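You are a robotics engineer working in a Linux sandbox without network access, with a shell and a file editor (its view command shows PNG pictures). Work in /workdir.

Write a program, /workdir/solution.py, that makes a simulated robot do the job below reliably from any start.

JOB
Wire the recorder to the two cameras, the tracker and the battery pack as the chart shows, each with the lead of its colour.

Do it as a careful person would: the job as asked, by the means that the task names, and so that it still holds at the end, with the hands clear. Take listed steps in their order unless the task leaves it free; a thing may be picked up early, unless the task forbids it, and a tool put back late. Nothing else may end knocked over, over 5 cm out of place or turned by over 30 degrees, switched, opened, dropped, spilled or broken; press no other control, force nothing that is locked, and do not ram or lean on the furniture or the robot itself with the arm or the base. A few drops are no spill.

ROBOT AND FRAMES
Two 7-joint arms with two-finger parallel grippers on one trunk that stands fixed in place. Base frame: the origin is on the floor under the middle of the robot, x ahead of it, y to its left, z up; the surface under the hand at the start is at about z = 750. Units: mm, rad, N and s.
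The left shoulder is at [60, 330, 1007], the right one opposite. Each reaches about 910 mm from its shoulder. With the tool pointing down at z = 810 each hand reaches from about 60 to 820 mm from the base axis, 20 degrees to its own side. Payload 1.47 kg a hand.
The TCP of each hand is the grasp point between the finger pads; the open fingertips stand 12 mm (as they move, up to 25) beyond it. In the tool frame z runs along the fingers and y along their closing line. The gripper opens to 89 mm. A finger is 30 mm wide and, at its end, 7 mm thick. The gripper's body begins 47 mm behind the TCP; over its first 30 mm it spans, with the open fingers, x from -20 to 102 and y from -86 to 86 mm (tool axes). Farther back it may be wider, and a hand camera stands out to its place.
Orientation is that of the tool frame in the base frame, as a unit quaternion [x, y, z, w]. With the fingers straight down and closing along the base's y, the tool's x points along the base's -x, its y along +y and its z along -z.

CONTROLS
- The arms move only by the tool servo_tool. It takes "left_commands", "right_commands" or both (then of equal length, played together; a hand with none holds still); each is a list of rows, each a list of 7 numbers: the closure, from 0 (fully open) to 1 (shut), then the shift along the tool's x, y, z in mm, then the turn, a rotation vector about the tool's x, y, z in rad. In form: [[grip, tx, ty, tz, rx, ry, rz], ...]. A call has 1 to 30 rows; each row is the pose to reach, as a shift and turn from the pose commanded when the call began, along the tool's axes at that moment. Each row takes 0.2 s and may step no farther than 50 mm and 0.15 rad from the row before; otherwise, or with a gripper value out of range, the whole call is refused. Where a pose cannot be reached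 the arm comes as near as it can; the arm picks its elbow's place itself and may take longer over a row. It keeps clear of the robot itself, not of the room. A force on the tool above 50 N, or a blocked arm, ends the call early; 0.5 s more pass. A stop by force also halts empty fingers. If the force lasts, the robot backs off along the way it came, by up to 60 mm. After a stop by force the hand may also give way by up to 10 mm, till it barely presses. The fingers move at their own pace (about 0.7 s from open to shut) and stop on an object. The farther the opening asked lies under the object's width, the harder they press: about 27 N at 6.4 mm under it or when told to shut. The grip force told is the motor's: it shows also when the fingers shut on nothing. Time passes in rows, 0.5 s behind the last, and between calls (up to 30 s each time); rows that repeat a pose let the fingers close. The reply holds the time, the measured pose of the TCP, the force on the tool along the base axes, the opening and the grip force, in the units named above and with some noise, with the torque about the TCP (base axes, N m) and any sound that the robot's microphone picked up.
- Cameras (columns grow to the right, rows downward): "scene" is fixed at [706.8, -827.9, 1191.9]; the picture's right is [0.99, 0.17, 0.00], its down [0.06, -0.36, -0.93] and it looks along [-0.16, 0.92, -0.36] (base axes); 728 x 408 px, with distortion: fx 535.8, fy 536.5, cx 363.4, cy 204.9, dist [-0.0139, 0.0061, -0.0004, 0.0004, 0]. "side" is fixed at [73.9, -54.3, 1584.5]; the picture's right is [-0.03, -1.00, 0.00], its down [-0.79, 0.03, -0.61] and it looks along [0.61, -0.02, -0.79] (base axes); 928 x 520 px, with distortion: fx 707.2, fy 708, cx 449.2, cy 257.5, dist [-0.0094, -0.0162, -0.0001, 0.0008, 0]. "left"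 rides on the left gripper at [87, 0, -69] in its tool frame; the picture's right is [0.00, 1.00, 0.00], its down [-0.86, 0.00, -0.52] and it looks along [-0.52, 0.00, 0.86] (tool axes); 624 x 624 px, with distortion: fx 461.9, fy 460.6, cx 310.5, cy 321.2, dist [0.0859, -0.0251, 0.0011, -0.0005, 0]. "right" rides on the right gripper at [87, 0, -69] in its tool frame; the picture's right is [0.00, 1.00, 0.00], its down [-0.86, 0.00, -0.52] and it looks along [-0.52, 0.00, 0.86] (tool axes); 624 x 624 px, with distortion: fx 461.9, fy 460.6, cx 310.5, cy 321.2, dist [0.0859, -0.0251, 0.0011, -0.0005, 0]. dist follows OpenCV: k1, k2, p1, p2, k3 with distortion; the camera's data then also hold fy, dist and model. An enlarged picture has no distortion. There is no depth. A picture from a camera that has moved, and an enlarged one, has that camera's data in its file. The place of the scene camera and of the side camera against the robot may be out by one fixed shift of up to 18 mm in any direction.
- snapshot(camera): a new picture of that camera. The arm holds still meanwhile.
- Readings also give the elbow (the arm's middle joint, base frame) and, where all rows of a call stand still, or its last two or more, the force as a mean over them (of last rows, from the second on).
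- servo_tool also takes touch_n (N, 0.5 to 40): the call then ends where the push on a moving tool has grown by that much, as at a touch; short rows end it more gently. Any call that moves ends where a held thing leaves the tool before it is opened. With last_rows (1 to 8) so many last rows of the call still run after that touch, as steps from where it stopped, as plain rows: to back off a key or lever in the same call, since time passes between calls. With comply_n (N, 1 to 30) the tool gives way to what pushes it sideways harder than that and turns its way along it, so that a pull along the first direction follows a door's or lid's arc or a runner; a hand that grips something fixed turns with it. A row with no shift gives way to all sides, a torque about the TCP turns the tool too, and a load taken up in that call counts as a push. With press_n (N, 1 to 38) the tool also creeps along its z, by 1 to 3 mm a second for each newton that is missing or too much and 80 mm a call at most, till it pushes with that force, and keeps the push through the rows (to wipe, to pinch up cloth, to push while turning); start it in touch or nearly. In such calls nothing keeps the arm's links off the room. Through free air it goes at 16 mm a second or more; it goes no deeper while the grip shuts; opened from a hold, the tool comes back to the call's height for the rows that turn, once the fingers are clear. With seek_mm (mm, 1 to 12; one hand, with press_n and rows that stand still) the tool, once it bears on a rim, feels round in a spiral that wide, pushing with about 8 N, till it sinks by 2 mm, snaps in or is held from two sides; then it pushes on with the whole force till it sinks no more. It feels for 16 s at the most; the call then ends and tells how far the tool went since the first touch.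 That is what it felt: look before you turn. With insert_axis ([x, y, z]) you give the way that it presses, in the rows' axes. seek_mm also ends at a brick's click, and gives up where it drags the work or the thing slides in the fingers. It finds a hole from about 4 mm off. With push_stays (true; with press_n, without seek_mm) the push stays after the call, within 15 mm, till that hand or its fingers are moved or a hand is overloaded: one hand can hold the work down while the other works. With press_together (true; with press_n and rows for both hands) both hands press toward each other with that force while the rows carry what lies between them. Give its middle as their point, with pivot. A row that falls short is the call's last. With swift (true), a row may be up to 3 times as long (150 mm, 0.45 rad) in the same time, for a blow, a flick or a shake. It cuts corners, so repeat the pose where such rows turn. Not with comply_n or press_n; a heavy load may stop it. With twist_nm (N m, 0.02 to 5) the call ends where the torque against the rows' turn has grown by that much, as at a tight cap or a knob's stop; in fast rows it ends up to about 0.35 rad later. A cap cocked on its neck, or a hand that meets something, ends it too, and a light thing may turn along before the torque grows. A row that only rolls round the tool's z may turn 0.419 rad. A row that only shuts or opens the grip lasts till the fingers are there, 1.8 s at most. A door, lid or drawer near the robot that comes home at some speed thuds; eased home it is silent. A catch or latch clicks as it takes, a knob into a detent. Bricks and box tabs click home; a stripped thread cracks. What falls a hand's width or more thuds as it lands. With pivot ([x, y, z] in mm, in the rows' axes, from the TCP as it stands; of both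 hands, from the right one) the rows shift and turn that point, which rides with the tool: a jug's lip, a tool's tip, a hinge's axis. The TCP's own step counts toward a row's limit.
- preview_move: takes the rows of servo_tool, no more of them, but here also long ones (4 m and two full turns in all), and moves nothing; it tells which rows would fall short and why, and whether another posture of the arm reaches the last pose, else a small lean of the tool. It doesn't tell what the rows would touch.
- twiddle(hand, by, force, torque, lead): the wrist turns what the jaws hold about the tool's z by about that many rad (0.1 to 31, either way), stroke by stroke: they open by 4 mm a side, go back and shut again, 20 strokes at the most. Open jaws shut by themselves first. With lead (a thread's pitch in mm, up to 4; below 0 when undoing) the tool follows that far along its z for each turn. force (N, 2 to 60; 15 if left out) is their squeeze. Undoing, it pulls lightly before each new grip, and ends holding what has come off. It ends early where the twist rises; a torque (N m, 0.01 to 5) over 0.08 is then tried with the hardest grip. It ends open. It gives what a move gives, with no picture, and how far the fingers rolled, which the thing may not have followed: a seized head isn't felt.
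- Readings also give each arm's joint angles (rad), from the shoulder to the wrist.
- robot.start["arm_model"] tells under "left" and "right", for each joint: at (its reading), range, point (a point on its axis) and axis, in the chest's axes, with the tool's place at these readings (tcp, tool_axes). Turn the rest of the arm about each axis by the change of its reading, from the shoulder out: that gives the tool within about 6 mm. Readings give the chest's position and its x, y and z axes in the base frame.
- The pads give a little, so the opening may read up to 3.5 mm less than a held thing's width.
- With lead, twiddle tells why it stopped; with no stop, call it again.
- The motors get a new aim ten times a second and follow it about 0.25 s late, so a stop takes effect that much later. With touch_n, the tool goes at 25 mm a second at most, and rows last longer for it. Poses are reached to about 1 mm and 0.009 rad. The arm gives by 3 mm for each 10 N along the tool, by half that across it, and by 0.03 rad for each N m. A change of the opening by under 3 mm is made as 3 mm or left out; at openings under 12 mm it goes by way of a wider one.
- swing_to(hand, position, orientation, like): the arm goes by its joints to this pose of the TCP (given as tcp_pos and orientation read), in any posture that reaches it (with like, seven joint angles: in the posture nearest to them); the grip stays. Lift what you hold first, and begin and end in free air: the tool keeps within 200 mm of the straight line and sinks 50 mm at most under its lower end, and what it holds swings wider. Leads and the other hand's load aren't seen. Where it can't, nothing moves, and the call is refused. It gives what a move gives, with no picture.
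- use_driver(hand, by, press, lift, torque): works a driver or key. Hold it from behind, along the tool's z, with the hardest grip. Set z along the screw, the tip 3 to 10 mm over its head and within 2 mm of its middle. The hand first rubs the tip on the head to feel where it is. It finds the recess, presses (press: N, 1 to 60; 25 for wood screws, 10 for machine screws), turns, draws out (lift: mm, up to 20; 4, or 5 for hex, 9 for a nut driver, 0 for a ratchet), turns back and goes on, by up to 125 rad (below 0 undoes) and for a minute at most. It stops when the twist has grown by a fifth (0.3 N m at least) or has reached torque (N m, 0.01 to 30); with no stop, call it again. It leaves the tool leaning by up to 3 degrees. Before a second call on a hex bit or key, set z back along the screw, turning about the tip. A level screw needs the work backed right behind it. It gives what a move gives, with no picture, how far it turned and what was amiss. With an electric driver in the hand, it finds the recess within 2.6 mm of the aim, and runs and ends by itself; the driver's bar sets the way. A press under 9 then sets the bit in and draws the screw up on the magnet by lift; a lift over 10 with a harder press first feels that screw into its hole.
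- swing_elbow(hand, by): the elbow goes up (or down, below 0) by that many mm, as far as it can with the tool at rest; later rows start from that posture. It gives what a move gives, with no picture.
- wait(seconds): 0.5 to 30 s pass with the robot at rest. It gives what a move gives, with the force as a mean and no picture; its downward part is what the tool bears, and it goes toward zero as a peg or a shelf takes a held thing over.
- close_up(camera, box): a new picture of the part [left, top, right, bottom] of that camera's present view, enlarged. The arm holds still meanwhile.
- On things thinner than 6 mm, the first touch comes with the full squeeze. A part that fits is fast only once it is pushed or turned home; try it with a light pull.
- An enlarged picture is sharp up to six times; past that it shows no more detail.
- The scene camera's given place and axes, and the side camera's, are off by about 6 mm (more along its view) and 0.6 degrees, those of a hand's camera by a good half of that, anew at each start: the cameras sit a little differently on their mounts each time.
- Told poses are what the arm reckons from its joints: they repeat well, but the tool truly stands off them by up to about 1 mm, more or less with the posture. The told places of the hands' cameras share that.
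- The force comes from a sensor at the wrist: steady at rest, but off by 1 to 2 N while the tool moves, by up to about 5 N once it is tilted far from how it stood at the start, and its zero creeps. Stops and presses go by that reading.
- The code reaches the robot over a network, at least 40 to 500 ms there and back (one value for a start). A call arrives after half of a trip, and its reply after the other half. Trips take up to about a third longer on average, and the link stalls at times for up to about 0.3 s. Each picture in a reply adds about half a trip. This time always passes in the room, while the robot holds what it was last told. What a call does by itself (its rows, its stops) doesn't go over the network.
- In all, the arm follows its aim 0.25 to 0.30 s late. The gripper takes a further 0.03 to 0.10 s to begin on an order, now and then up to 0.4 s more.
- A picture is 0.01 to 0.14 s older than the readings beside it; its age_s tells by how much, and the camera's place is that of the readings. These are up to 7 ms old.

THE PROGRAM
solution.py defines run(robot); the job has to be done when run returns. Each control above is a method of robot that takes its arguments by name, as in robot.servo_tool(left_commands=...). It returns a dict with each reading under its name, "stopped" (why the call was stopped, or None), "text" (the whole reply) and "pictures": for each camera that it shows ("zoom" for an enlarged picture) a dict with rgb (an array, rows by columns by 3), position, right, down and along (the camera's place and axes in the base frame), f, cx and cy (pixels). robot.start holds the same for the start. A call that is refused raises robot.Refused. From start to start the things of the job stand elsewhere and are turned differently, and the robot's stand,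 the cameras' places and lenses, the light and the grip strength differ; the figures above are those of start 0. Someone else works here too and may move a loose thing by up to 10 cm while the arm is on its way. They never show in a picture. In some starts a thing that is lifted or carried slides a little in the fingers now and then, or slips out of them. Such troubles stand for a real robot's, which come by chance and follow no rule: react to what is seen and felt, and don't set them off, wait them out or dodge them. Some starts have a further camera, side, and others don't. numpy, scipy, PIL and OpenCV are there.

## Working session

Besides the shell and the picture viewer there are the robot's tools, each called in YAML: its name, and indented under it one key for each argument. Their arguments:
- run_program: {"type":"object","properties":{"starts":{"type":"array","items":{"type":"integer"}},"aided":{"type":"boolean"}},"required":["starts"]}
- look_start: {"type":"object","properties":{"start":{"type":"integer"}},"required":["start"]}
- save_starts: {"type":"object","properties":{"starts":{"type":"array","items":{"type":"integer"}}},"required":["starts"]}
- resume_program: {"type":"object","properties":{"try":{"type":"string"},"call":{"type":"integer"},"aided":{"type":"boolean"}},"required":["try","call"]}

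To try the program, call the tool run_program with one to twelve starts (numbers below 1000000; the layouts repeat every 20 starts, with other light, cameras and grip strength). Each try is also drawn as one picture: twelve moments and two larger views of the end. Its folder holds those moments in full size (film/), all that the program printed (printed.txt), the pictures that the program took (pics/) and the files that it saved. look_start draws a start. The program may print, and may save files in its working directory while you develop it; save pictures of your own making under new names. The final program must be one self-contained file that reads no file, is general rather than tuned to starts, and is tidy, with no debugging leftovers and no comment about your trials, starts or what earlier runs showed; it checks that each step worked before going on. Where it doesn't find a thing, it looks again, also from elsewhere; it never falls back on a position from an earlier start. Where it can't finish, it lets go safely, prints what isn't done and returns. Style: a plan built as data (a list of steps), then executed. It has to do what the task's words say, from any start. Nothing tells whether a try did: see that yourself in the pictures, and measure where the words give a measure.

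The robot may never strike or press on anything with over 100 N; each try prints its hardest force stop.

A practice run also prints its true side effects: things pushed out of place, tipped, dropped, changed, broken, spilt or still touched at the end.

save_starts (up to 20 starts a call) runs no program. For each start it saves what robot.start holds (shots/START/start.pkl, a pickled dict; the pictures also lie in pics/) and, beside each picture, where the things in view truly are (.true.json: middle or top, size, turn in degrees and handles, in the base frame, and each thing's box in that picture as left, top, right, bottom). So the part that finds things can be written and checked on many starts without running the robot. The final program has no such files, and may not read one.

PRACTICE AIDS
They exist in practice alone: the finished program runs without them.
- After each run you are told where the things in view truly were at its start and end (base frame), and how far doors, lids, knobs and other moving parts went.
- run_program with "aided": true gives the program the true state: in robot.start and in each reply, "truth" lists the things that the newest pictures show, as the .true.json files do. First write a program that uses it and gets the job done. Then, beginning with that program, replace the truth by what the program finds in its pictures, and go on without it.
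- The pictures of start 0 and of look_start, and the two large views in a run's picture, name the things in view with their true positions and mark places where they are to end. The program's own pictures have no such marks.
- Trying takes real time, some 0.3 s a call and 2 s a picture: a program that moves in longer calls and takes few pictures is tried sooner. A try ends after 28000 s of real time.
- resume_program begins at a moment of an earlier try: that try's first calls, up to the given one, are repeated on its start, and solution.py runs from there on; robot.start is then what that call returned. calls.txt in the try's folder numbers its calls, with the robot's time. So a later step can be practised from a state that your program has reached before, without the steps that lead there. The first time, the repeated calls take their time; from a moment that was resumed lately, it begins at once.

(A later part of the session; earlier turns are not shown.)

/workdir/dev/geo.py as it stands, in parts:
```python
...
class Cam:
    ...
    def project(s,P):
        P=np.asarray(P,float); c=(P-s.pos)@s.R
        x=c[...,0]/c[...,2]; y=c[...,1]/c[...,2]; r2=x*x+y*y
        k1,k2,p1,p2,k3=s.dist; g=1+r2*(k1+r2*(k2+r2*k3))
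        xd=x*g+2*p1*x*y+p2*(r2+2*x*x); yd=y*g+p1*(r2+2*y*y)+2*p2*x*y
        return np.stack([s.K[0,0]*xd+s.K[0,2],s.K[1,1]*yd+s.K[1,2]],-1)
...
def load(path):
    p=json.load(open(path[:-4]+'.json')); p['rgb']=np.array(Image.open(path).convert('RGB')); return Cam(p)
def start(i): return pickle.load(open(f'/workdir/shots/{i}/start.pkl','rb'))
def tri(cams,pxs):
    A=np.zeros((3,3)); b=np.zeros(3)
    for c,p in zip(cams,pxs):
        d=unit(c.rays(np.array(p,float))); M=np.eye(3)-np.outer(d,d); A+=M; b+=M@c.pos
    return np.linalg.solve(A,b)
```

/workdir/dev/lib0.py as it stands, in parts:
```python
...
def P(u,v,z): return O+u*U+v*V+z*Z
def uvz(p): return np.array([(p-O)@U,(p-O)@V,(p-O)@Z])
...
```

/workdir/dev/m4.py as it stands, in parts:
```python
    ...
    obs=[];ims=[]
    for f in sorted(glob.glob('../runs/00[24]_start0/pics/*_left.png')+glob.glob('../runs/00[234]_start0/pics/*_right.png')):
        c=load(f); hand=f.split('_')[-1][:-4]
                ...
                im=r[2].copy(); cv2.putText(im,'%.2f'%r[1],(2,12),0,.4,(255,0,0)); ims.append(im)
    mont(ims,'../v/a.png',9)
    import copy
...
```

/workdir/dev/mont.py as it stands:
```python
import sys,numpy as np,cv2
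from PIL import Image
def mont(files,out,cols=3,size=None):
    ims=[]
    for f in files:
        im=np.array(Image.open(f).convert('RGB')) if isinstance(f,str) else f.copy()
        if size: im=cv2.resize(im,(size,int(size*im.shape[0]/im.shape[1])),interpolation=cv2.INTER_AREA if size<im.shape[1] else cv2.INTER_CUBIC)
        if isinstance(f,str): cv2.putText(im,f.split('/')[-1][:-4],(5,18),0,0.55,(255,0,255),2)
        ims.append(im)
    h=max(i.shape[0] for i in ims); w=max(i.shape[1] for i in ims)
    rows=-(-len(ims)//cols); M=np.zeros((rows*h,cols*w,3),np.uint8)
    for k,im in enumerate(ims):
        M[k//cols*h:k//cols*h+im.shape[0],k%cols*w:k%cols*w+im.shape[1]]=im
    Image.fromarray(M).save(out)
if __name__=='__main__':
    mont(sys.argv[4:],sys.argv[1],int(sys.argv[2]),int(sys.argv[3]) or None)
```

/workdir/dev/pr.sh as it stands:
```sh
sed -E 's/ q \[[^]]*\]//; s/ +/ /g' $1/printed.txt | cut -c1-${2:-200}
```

```bash
cd /workdir; sh dev/pr.sh runs/006_start0 420 | head -48 | sed -E 's/ang \[([^]]*)\]/a[\1]/'; python3 dev/mont.py v/a.png 4 460 $(ls runs/006_start0/pics/*{left,right}.png | sort| tail -7 )
```

```text
64.7 l uvz [ -1.48 -24.39 54.5 ] err [ 0. -1.58 0.1 ] a[44.31 -0.47 0.07] F [ 0.07 -12.8 2.8 ] w 16.0 26.9 None
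65.7 l uvz [ -1.27 -19.94 54.6 ] err [0.21 0.88 0.2 ] a[44.56 -0.47 0.07] F [ -0.07 -10.68 2.9 ] w 16.0 26.9 None
 heard: snap
66.7 l uvz [ -1.27 -19.94 54.6 ] err [ 0.21 -1.12 0.2 ] a[44.52 -0.47 0.07] F [ -0.49 -11.95 3.1 ] w 16.0 27.1 None
67.8 l uvz [ -1.34 -19.87 54.7 ] err [ 0.14 -3.05 0.3 ] a[44.31 -0.72 0.05] F [ 0.28 -15.84 2.7 ] w 16.0 26.2 None
68.8 l uvz [ -1.41 -19.8 54.7 ] err [ 0.07 -4.98 0.3 ] a[44.16 -0.83 0.09] F [ -0.21 -19.02 2.9 ] w 16.0 26.6 None
69.8 l uvz [ -1.41 -19.8 54.8 ] err [ 0.07 -6.98 0.4 ] a[44.05 -0.94 0.13] F [ 0.42 -20.93 2.7 ] w 16.0 26.2 None
70.8 l uvz [ -1.41 -19.66 54.8 ] err [ 0.07 -8.84 0.4 ] a[44.05 -1.08 0.07] F [ -0.42 -23.9 3. ] w 16.0 26.5 None
71.8 l uvz [ -1.41 -19.66 54.9 ] err [ 0.07 -10.84 0.5 ] a[43.9 -1.15 0.22] F [ -1.2 -26.94 3.1 ] w 16.0 27.0 None
72.9 l uvz [ -1.41 -19.52 54.9 ] err [ 0.07 -12.7 0.5 ] a[43.8 -1.3 0.15] F [ -0.64 -28.78 3.1 ] w 16.0 27.4 None
yellow plug [230.51 -63.64 69. ] -45.0 90 [16.0, 14.0, 51.0]
yellow plug [ -0.71 -13.43 36. ] -46.0 90 [16.0, 14.0, 51.0]
74.2 l uvz [ -1.34 -19.59 54.8 ] err [ 0.14 -9.77 0.4 ] a[43.94 -1.09 0.07] F [ -0.64 -25.67 4.6 ] w 16.0 27.2 None
75.2 l uvz [ -1.34 -19.59 54.8 ] err [ 0.14 -6.77 0.4 ] a[44.05 -0.98 0.03] F [ 0.71 -20.51 2.3 ] w 16.0 26.4 None
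76.2 l uvz [ -1.27 -19.66 54.7 ] err [ 0.21 -3.84 0.3 ] a[44.31 -0.83 0.09] F [ -0.21 -16.62 2.8 ] w 16.0 27.0 None
77.2 l uvz [ -1.13 -19.8 54.6 ] err [ 0.35 -0.98 0.2 ] a[44.52 -0.57 0.11] F [ -0.14 -11.6 2.8 ] w 16.0 26.3 None
78.3 l uvz [ -1.13 -19.8 54.5 ] err [0.35 2.02 0.1 ] a[44.67 -0.57 0.11] F [ 0.71 -8.34 2.6 ] w 16.0 27.0 None
79.3 l uvz [ -0.99 -19.94 54.4 ] err [0.49 4.88 0. ] a[44.77 -0.21 0.09] F [-0.21 -4.31 2.9 ] w 16.0 26.9 None
80.3 l uvz [ -1.06 -20.15 54.3 ] err [ 0.42 7.67 -0.1 ] a[44.92 -0. 0. ] F [1.77 1.2 2.4 ] w 16.0 26.7 None
81.3 l uvz [ -0.92 -20.29 54.2 ] err [ 0.57 10.53 -0.2 ] a[45.03 0.36 -0.03] F [1.2 5.44 2.9 ] w 16.0 26.8 None
82.7 jaws 26 l uvz [ -1.13 -20.36 54.1 ] err [ 0.35 10.45 -0.3 ] a[45.03 0.26 0.02] F [0.28 0.14 0. ] w 25.9 0.1 None
83.9 l uvz [ -1.48 -24.54 112.7 ] err [ 0. 6.28 -1.7 ] a[45.03 -0.11 0.04] F [-0.14 -0.14 -0.1 ] w 25.9 0.1 None
85.2 l uvz [-79.83 -45.04 198.9 ] err [ 0.17 4.96 -1.1 ] a[45.03 -0.13 -0.32] F [-0.14 -0.28 -0.1 ] w 25.9 0.1 None
yellow plug [229.81 -62.93 69. ] -45.0 90 [16.0, 14.0, 51.0]
yellow plug [ -0.71 -13.43 35. ] -45.0 92 [16.0, 14.0, 51.0]
87.4 r uvz [165.67 -38.68 56. ] err [-0.82 -0.68 0.5 ] a[-135.08 -0.32 0.13] F [ 0.07 0.35 -0.1 ] w 16.0 27.3 None
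93.3 seek r uvz [164.33 -23.76 58.8 ] err [-2.17 14.24 3.3 ] a[-135.08 2.66 0.14] F [-0.49 -1.48 0.5 ] w 16.0 26.9 stopped in row 5 (right hand): it sank and bears again, or is held from two sides; the commanded pose is now the measured one
 the right tool went since the first touch: [5.2, 8.2, 4.1]
 stopped in row 5 (right hand): it sank and bears again, or is held from two sides; the commanded pose is now the measured one
94.9 wait r uvz [164.4 -23.83 58.8 ] err [ 0.07 -0.07 0. ] a[-134.97 2.66 0.14] F [-0.42 -1.13 0.1 ] w 16.0 27.0 None
yellow plug [164.05 -18.38 37. ] -45.0 87 [16.0, 14.0, 51.0]
yellow plug [ -0.71 -13.43 35. ] -45.0 92 [16.0, 14.0, 51.0]
97.7 press r uvz [164.75 -18.1 57.2 ] err [ 0.42 5.66 -1.6 ] a[-135.17 4.04 -0.43] F [ -3.32 -23.69 9. ] w 16.0 26.8 None
 heard: snap
99.3 wait r uvz [164.75 -18.1 57.2 ] err [0. 0. 0.] a[-135.17 4.04 -0.43] F [ -3.46 -23.69 9. ] w 16.0 26.6 None
yellow plug [164.75 -13.43 36. ] -45.0 89 [16.0, 14.0, 51.0]
yellow plug [ -0.71 -13.43 35. ] -45.0 92 [16.0, 14.0, 51.0]
101.3 jaws 26 r uvz [164.75 -18.1 57.3 ] err [0. 0. 0.1] a[-135.17 4.04 -0.43] F [0.28 0.57 0. ] w 25.9 0.1 None
102.3 r uvz [164.12 -8.7 118.4 ] err [-0.64 9.4 1.2 ] a[-135.18 2.72 -0.01] F [-0.28 0. 0.6 ] w 25.9 0.0 None
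104.1 r uvz [398.73 -90.58 200.4 ] err [-1.26 9.42 0.4 ] a[-135.07 2.79 -0.16] F [0.35 0.35 0.1 ] w 25.9 0.0 None
105.1 jaws 0 l uvz [-79.62 -44.83 198.6 ] err [ 0.38 5.17 -1.4 ] a[45.03 -0.11 0.04] F [-0.07 -0.35 0.2 ] w 0.0 21.6 None
110.6 l uvz [61.31 73.04 99.6 ] err [-0.69 7.04 -0.4 ] a[-134.35 -0. 0. ] F [-0.42 -0.14 0.5 ] w 0.0 21.5 None
111.8 l uvz [61.09 73.54 40.9 ] err [-0.91 7.54 -1.1 ] a[-134.35 -0.04 -0.11] F [-0.35 0.07 0.1 ] w 0.0 21.6 None
114.4 l uvz [61.45 73.47 35.2 ] err [-0.55 7.47 5.2 ] a[-134.46 -0. 0. ] F [-0.07 0.07 0.4 ] w 0.0 21.6 stopped in row 10 (left hand): the force on the tool changed by as much as was asked; the commanded pose now lies on the row's line, as far along as the tool got
 stopped in row 10 (left hand): the force on the tool changed by as much as was asked; the commanded pose now lies on the row's line, as far along as the tool got
115.5 l uvz [61.45 73.47 35.2 ] err [0. 0. 1.5] a[-134.46 -0. 0. ] F [-0.85 -0.14 2.5 ] w 0.0 20.4 None
116.7 l uvz [61.31 88.18 35.1 ] err [-0.14 -0.29 1.4 ] a[-134.35 0.11 -0.04] F [-1.84 -1.56 5.1 ] w 0.0 21.2 None
red plug [62.22 66.47 6. ] 51.0 90 [17.0, 11.0, 47.0]
```

View /workdir/v/a.png

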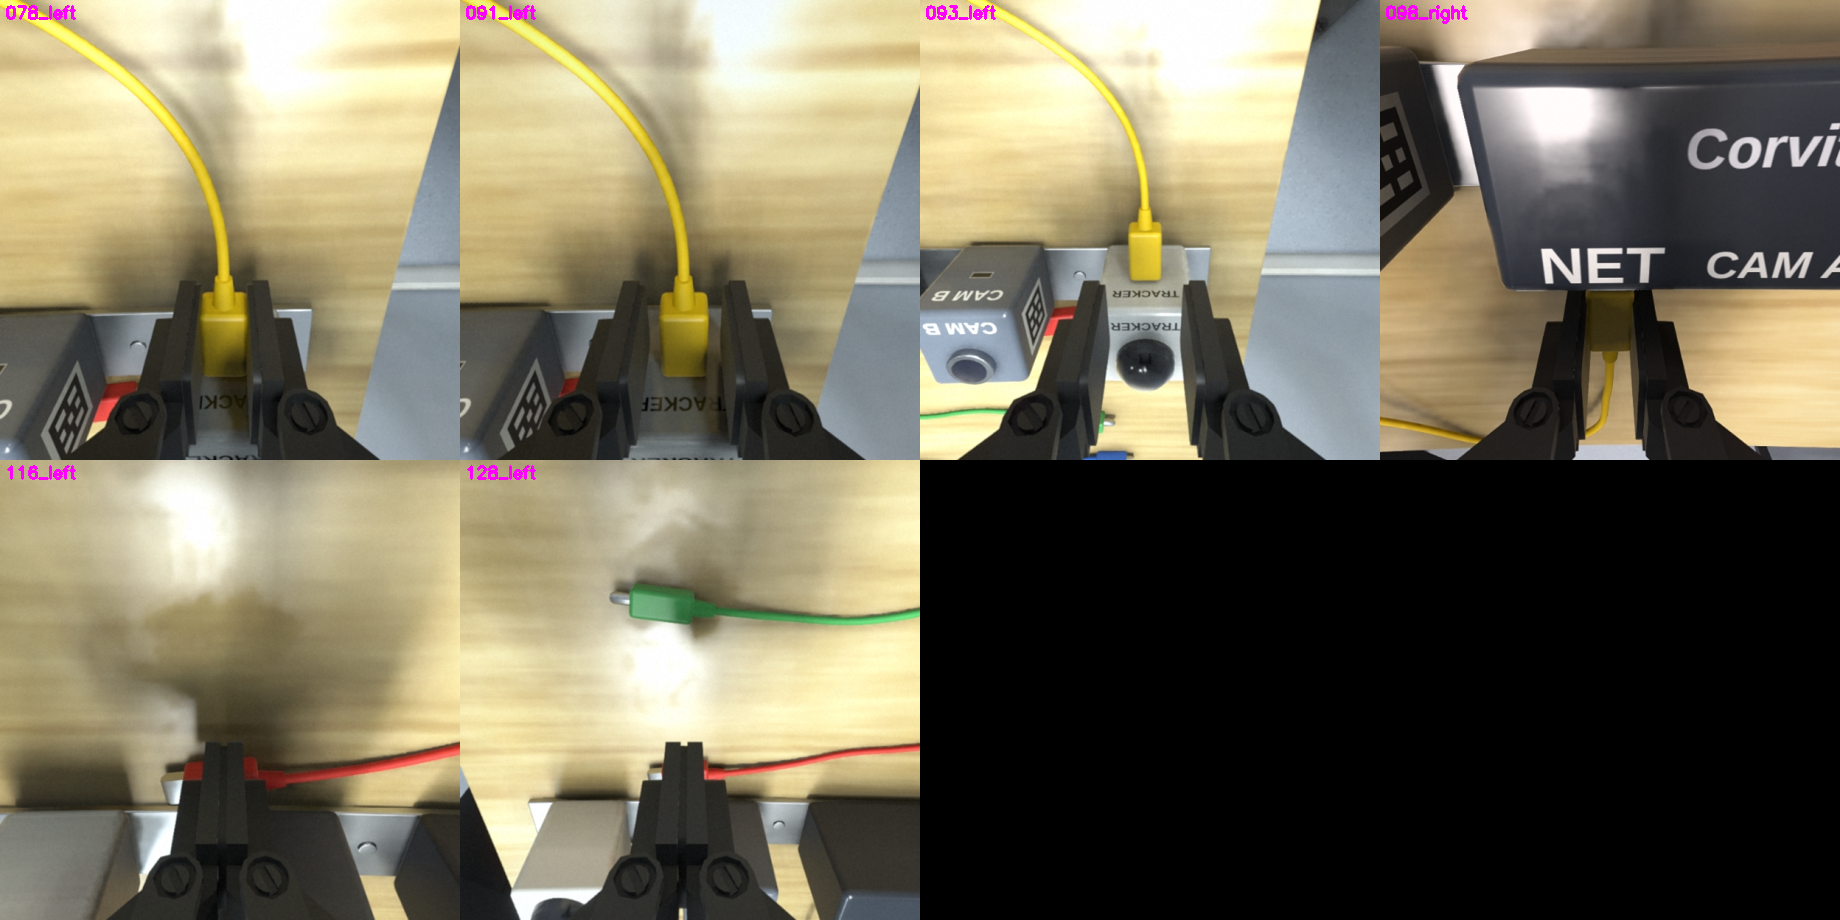

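```bash
cd /workdir/dev; cat > m5.py <<'EOF'
from geo import *
from lib0 import *
from mont import mont
import copy
M={'left':np.array([2.37,-1.99,3.05,-1.65,-3.2,0.97]),'right':np.array([1.74,-4.95,-3.4,1.56,-12.51,7.98])}
def cal(f,hand):
    c=load(f); m=M[hand]; c.pos=c.pos+c.R@m[:3]; c.R=c.R@Rot.from_rotvec(m[3:]/1000).as_matrix(); return c
O2=P(-.9,-1.3,-.6)
def grid(c,o,a,b,ra,rb,S=4):
    A,B=np.meshgrid(np.arange(*ra,1/S),np.arange(rb[1],rb[0],-1/S))
    px=c.project(o+A[...,None]*a+B[...,None]*b).astype(np.float32)
    im=cv2.remap(c.rgb,px[...,0],px[...,1],cv2.INTER_CUBIC); im=(255*(im/255)**.8).astype(np.uint8)
    for k in range(-(-ra[0]//10)*10,ra[1],10):
        x=int((k-ra[0])*S); cv2.line(im,(x,0),(x,8),(255,0,0)); 
        if k%20==0: cv2.putText(im,str(k),(x-8,20),0,.35,(255,0,0))
    for k in range(-(-rb[0]//10)*10,rb[1],10):
        y=int((rb[1]-k)*S); cv2.line(im,(0,y),(8,y),(255,0,0)); cv2.putText(im,str(k),(10,y+3),0,.35,(255,0,0))
        for kk in range(-(-ra[0]//10)*10,ra[1],10): cv2.circle(im,(int((kk-ra[0])*S),y),1,(255,0,255),-1)
    return im
if __name__=='__main__':
    r='../runs/'
    ims=[grid(cal(r+'002_start0/pics/006_left.png','left'),O2,U,Z,(-40,115),(-5,90)),
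     grid(cal(r+'002_start0/pics/014_left.png','left'),O2,U,Z,(170,325),(-5,90)),
     grid(cal(r+'003_start0/pics/046_right.png','right'),O2,U,Z,(335,490),(-5,90)),
     grid(cal(r+'004_start0/pics/032_left.png','left'),O2+63*Z,U,V,(-40,115),(-10,85)),
     grid(cal(r+'002_start0/pics/018_left.png','left'),O2+63*Z,U,V,(-40,115),(-10,85)),
     grid(cal(r+'003_start0/pics/052_right.png','right'),O2+63*Z,U,V,(290,445),(-10,85)),
     grid(cal(r+'004_start0/pics/032_left.png','left'),O2+3*Z,U,V,(-40,115),(-10,85)),
     grid(cal(r+'004_start0/pics/052_left.png','left'),O2+46*V,U,Z,(-40,115),(-5,90)),
     grid(cal(r+'003_start0/pics/054_right.png','right'),O2+63*Z,U,V,(360,515),(-10,85)),]
    mont(ims,'../v/a.png',3)
    a=cal(r+'002_start0/pics/004_left.png','left'); b=cal(r+'002_start0/pics/018_left.png','left')
    print('dome',uvz(tri([a,b],[(353,467),(483.5,401.5)]))-uvz(O2)); print('lens',uvz(tri([a,b],[(181,468),(525,230)]))-uvz(O2))
EOF
python3 m5.py; python3 -c "
from geo import *
for i in range(20): s=start(i); print(s['chest position'],end=' ')"
```

```text
dome [-0.41 32.23 64.49]
lens [84.82 32.6  64.28]
[-0.1, 0.1, 1006.9] [-0.0, -0.0, 1006.9] [-0.1, -0.0, 1006.9] [0.1, -0.0, 1007.1] [0.0, -0.1, 1007.2] [-0.0, -0.0, 1007.0] [-0.2, -0.0, 1006.9] [-0.1, -0.0, 1007.0] [0.2, -0.2, 1006.8] [-0.0, 0.1, 1007.2] [0.1, 0.1, 1006.9] [0.2, -0.0, 1007.0] [-0.1, -0.0, 1007.2] [0.1, 0.1, 1007.0] [-0.1, 0.0, 1007.0] [-0.1, 0.2, 1007.0] [0.0, 0.1, 1007.0] [0.1, -0.0, 1007.1] [0.0, 0.1, 1007.1] [0.1, 0.0, 1007.0] 
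```

View /workdir/v/a.png

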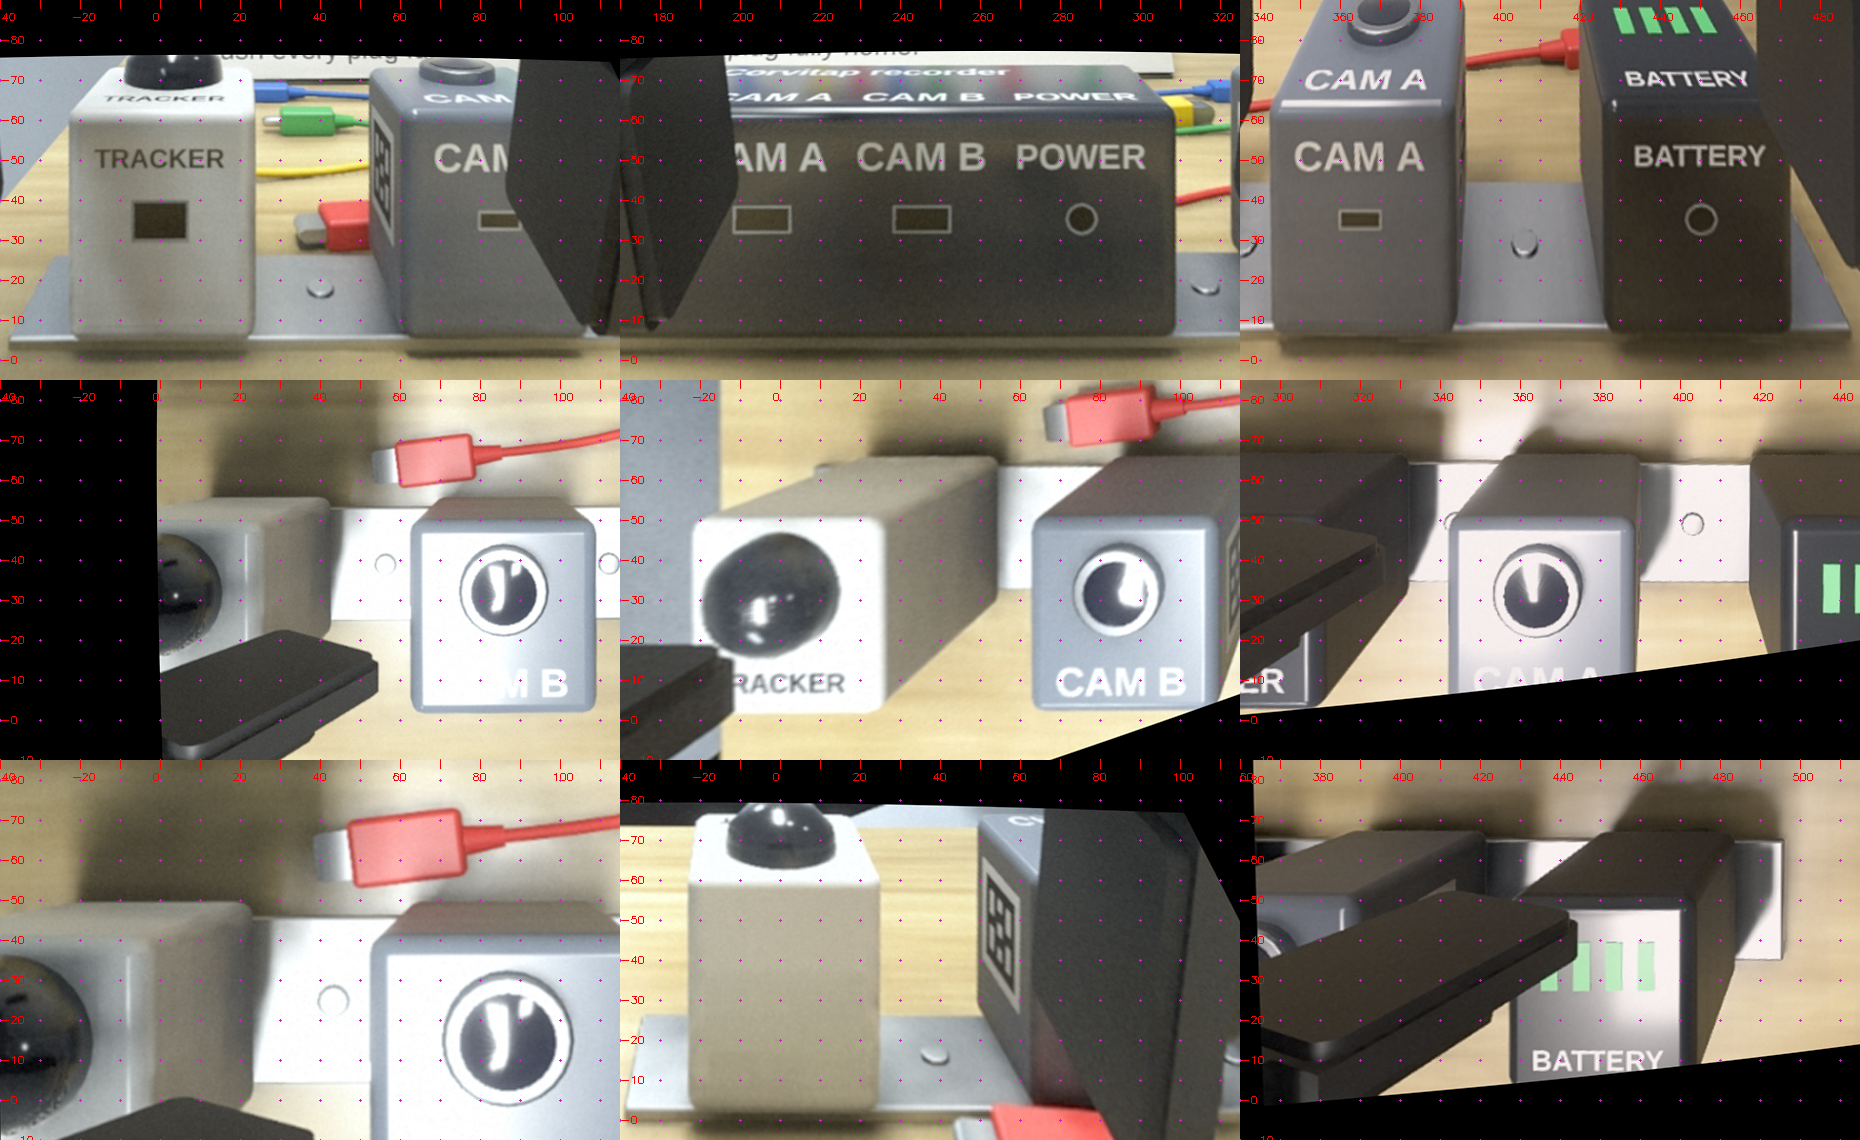

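```bash
cd /workdir; ls; ls dev runs v | head -100; cat dev/lib0.py; cat dev/geo.py
```

```text
dev
pics
runs
shots
solution.py
start0
v
dev:
geo.py
kin.py
lib0.py
m1.py
m2.py
m3.py
m4.py
m5.py
mont.py
pr.sh

runs:
002_start0
003_start0
004_start0
005_start0
006_start0

v:
a.png
b.png
side0.png
side1.png
side2.png
side3.png
side4.png
import numpy as np, time, pickle
from scipy.spatial.transform import Rotation as Rot
np.set_printoptions(precision=2, suppress=True, linewidth=200)
def frame(heading, pitch=0.0, roll=0.0):
    return Rot.from_euler('ZYX', [heading, -pitch, roll], degrees=True).as_matrix() @ np.diag([-1., 1, -1])
def angles(R):
    a = Rot.from_matrix(R @ np.diag([-1., 1, -1])).as_euler('ZYX', degrees=True); a[1] *= -1; return a
U = np.array([.7071,-.7071,0]); V = np.array([.7071,.7071,0]); Z=np.array([0,0,1.]); O=np.array([401,25,750.])
def P(u,v,z): return O+u*U+v*V+z*Z
def uvz(p): return np.array([(p-O)@U,(p-O)@V,(p-O)@Z])
class H:
    def __init__(s, robot):
        s.r = robot; s.last = robot.start; s.grip = {h: 0. if robot.start[h+'_gripper_width']>80 else 1. for h in ('left','right')}; s.cmd={}
        for h in s.grip: s.sync(h)
    def pose(s, h): return np.array(s.last[h+'_tcp_pos']), Rot.from_quat(s.last[h+'_orientation']).as_matrix()
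    def sync(s,h):
        p,R=s.pose(h); a=angles(R)
        if h in s.cmd: a[0]+=360*round((s.cmd[h][1][0]-a[0])/360)
        s.cmd[h]=(p,a)
    def show(s,h,tag=''):
        p,R=s.pose(h); l=s.last; f=np.array(l[h+'_contact_force'])
        print(f"{l['time_s']:.1f} {tag} {h[0]} uvz",uvz(p),'err',uvz(p)-uvz(s.cmd[h][0]),'ang',angles(R),'F',np.array([f@U,f@V,f[2]]),'w',l[h+'_gripper_width'],l[h+'_finger_force'],'q',np.array(l[h+'_joint angles']), l['stopped'])
        for line in l['text'].split('\n'):
            if not any(line.startswith(k) for k in ('time_s','left_','right_','chest','left joints','right joints','truth')): print('    ',line)
    def move(s, goals, step=45, turn=8, hold=0, tag='', **kw):
        n=1
        for h,(p,a) in goals.items():
            p0,a0=s.cmd[h]; da=np.array(a)-a0
            n=max(n,int(np.ceil(max(np.linalg.norm(p-p0)/step,np.abs(da).sum()/turn))))
        st={h:s.cmd[h] for h in goals}; done=0
        while done<n:
            m=min(n-done,30-hold); cmds={}; ends={}
            for h,(p,a) in goals.items():
                p0,a0=st[h]; pc,ac=s.cmd[h]; Rc=frame(*ac); rows=[]
                for k in range(done+1,done+m+1):
                    pk=p0+(p-p0)*k/n; ak=a0+(np.array(a)-a0)*k/n
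                    w=Rot.from_matrix(Rc.T@frame(*ak)).as_rotvec()
                    if rows and np.linalg.norm(w)>2.5 and np.dot(w,rows[-1][4:])<0: w=w*(1-2*np.pi/np.linalg.norm(w))
                    rows.append([float(x) for x in (s.grip[h],*(Rc.T@(pk-pc)),*w)])
                cmds[h+'_commands']=rows+[rows[-1]]*hold; ends[h]=(pk,ak)
            s.last=s.r.servo_tool(**cmds,**kw); done+=m
            s.cmd.update(ends)
            for h in goals: s.show(h,tag)
            if s.last['stopped'] or 'out of reach' in s.last['text'] or 'press_n' in kw:
                for h in goals: s.sync(h)
                return False
        return True
    def go(s,h,p,a=None,**kw): return s.move({h:(np.array(p,float),s.cmd[h][1] if a is None else np.array(a,float))},**kw)
    def by(s,h,d,**kw): return s.go(h,s.cmd[h][0]+d,**kw)
    def jaws(s,h,mm):
        s.grip[h]=float(np.clip(1-mm/89,0,1))
        s.last=s.r.servo_tool(**{h+'_commands':[[s.grip[h],0,0,0,0,0,0]]}); s.show(h,f'jaws {mm}')
    def snap(s,c): return s.r.snapshot(camera=c)
    def wait(s,t,h): s.last=s.r.wait(seconds=t); s.show(h,'wait')
def truth(h,name):
    r=h.r.snapshot(camera='side')
    out=[t for t in r['truth']['things'] if t['name']==name] if isinstance(r['truth'],dict) else [t for t in r['truth'] if t['name']==name]
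    for t in out: print(name,uvz(np.array(t['centre'])),t['yaw'],t['tilt'],t['size'])
    return sorted(out,key=lambda t:uvz(np.array(t['centre']))[0])
def hd(a): return np.array([np.cos(np.radians(a)),np.sin(np.radians(a)),0])
import numpy as np, cv2, pickle, json, glob
from PIL import Image
def unit(v): v=np.asarray(v,float); return v/np.linalg.norm(v)
class Cam:
    def __init__(s,p):
        s.rgb=p.get('rgb'); s.pos=np.array(p['position'],float)
        R=np.array([p['right'],p['down'],p['along']],float).T
        U,_,Vt=np.linalg.svd(R); s.R=U@Vt
        s.K=np.array([[p['f'],0,p['cx']],[0,p.get('fy',p['f']),p['cy']],[0,0,1.]])
        s.dist=np.array(p.get('dist',np.zeros(5)) if p.get('dist') is not None else np.zeros(5),float)
    def project(s,P):
        P=np.asarray(P,float); c=(P-s.pos)@s.R
        x=c[...,0]/c[...,2]; y=c[...,1]/c[...,2]; r2=x*x+y*y
        k1,k2,p1,p2,k3=s.dist; g=1+r2*(k1+r2*(k2+r2*k3))
        xd=x*g+2*p1*x*y+p2*(r2+2*x*x); yd=y*g+p1*(r2+2*y*y)+2*p2*x*y
        return np.stack([s.K[0,0]*xd+s.K[0,2],s.K[1,1]*yd+s.K[1,2]],-1)
    def rays(s,px):
        px=np.asarray(px,float); n=cv2.undistortPoints(px.reshape(-1,1,2),s.K,s.dist).reshape(-1,2)
        return (np.c_[n,np.ones(len(n))]@s.R.T).reshape(px.shape[:-1]+(3,))
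    def on_z(s,px,z):
        d=s.rays(px); return s.pos+d*((z-s.pos[2])/d[...,2])[...,None]
def load(path):
    p=json.load(open(path[:-4]+'.json')); p['rgb']=np.array(Image.open(path).convert('RGB')); return Cam(p)
def start(i): return pickle.load(open(f'/workdir/shots/{i}/start.pkl','rb'))
def tri(cams,pxs):
    A=np.zeros((3,3)); b=np.zeros(3)
    for c,p in zip(cams,pxs):
        d=unit(c.rays(np.array(p,float))); M=np.eye(3)-np.outer(d,d); A+=M; b+=M@c.pos
    return np.linalg.solve(A,b)
```

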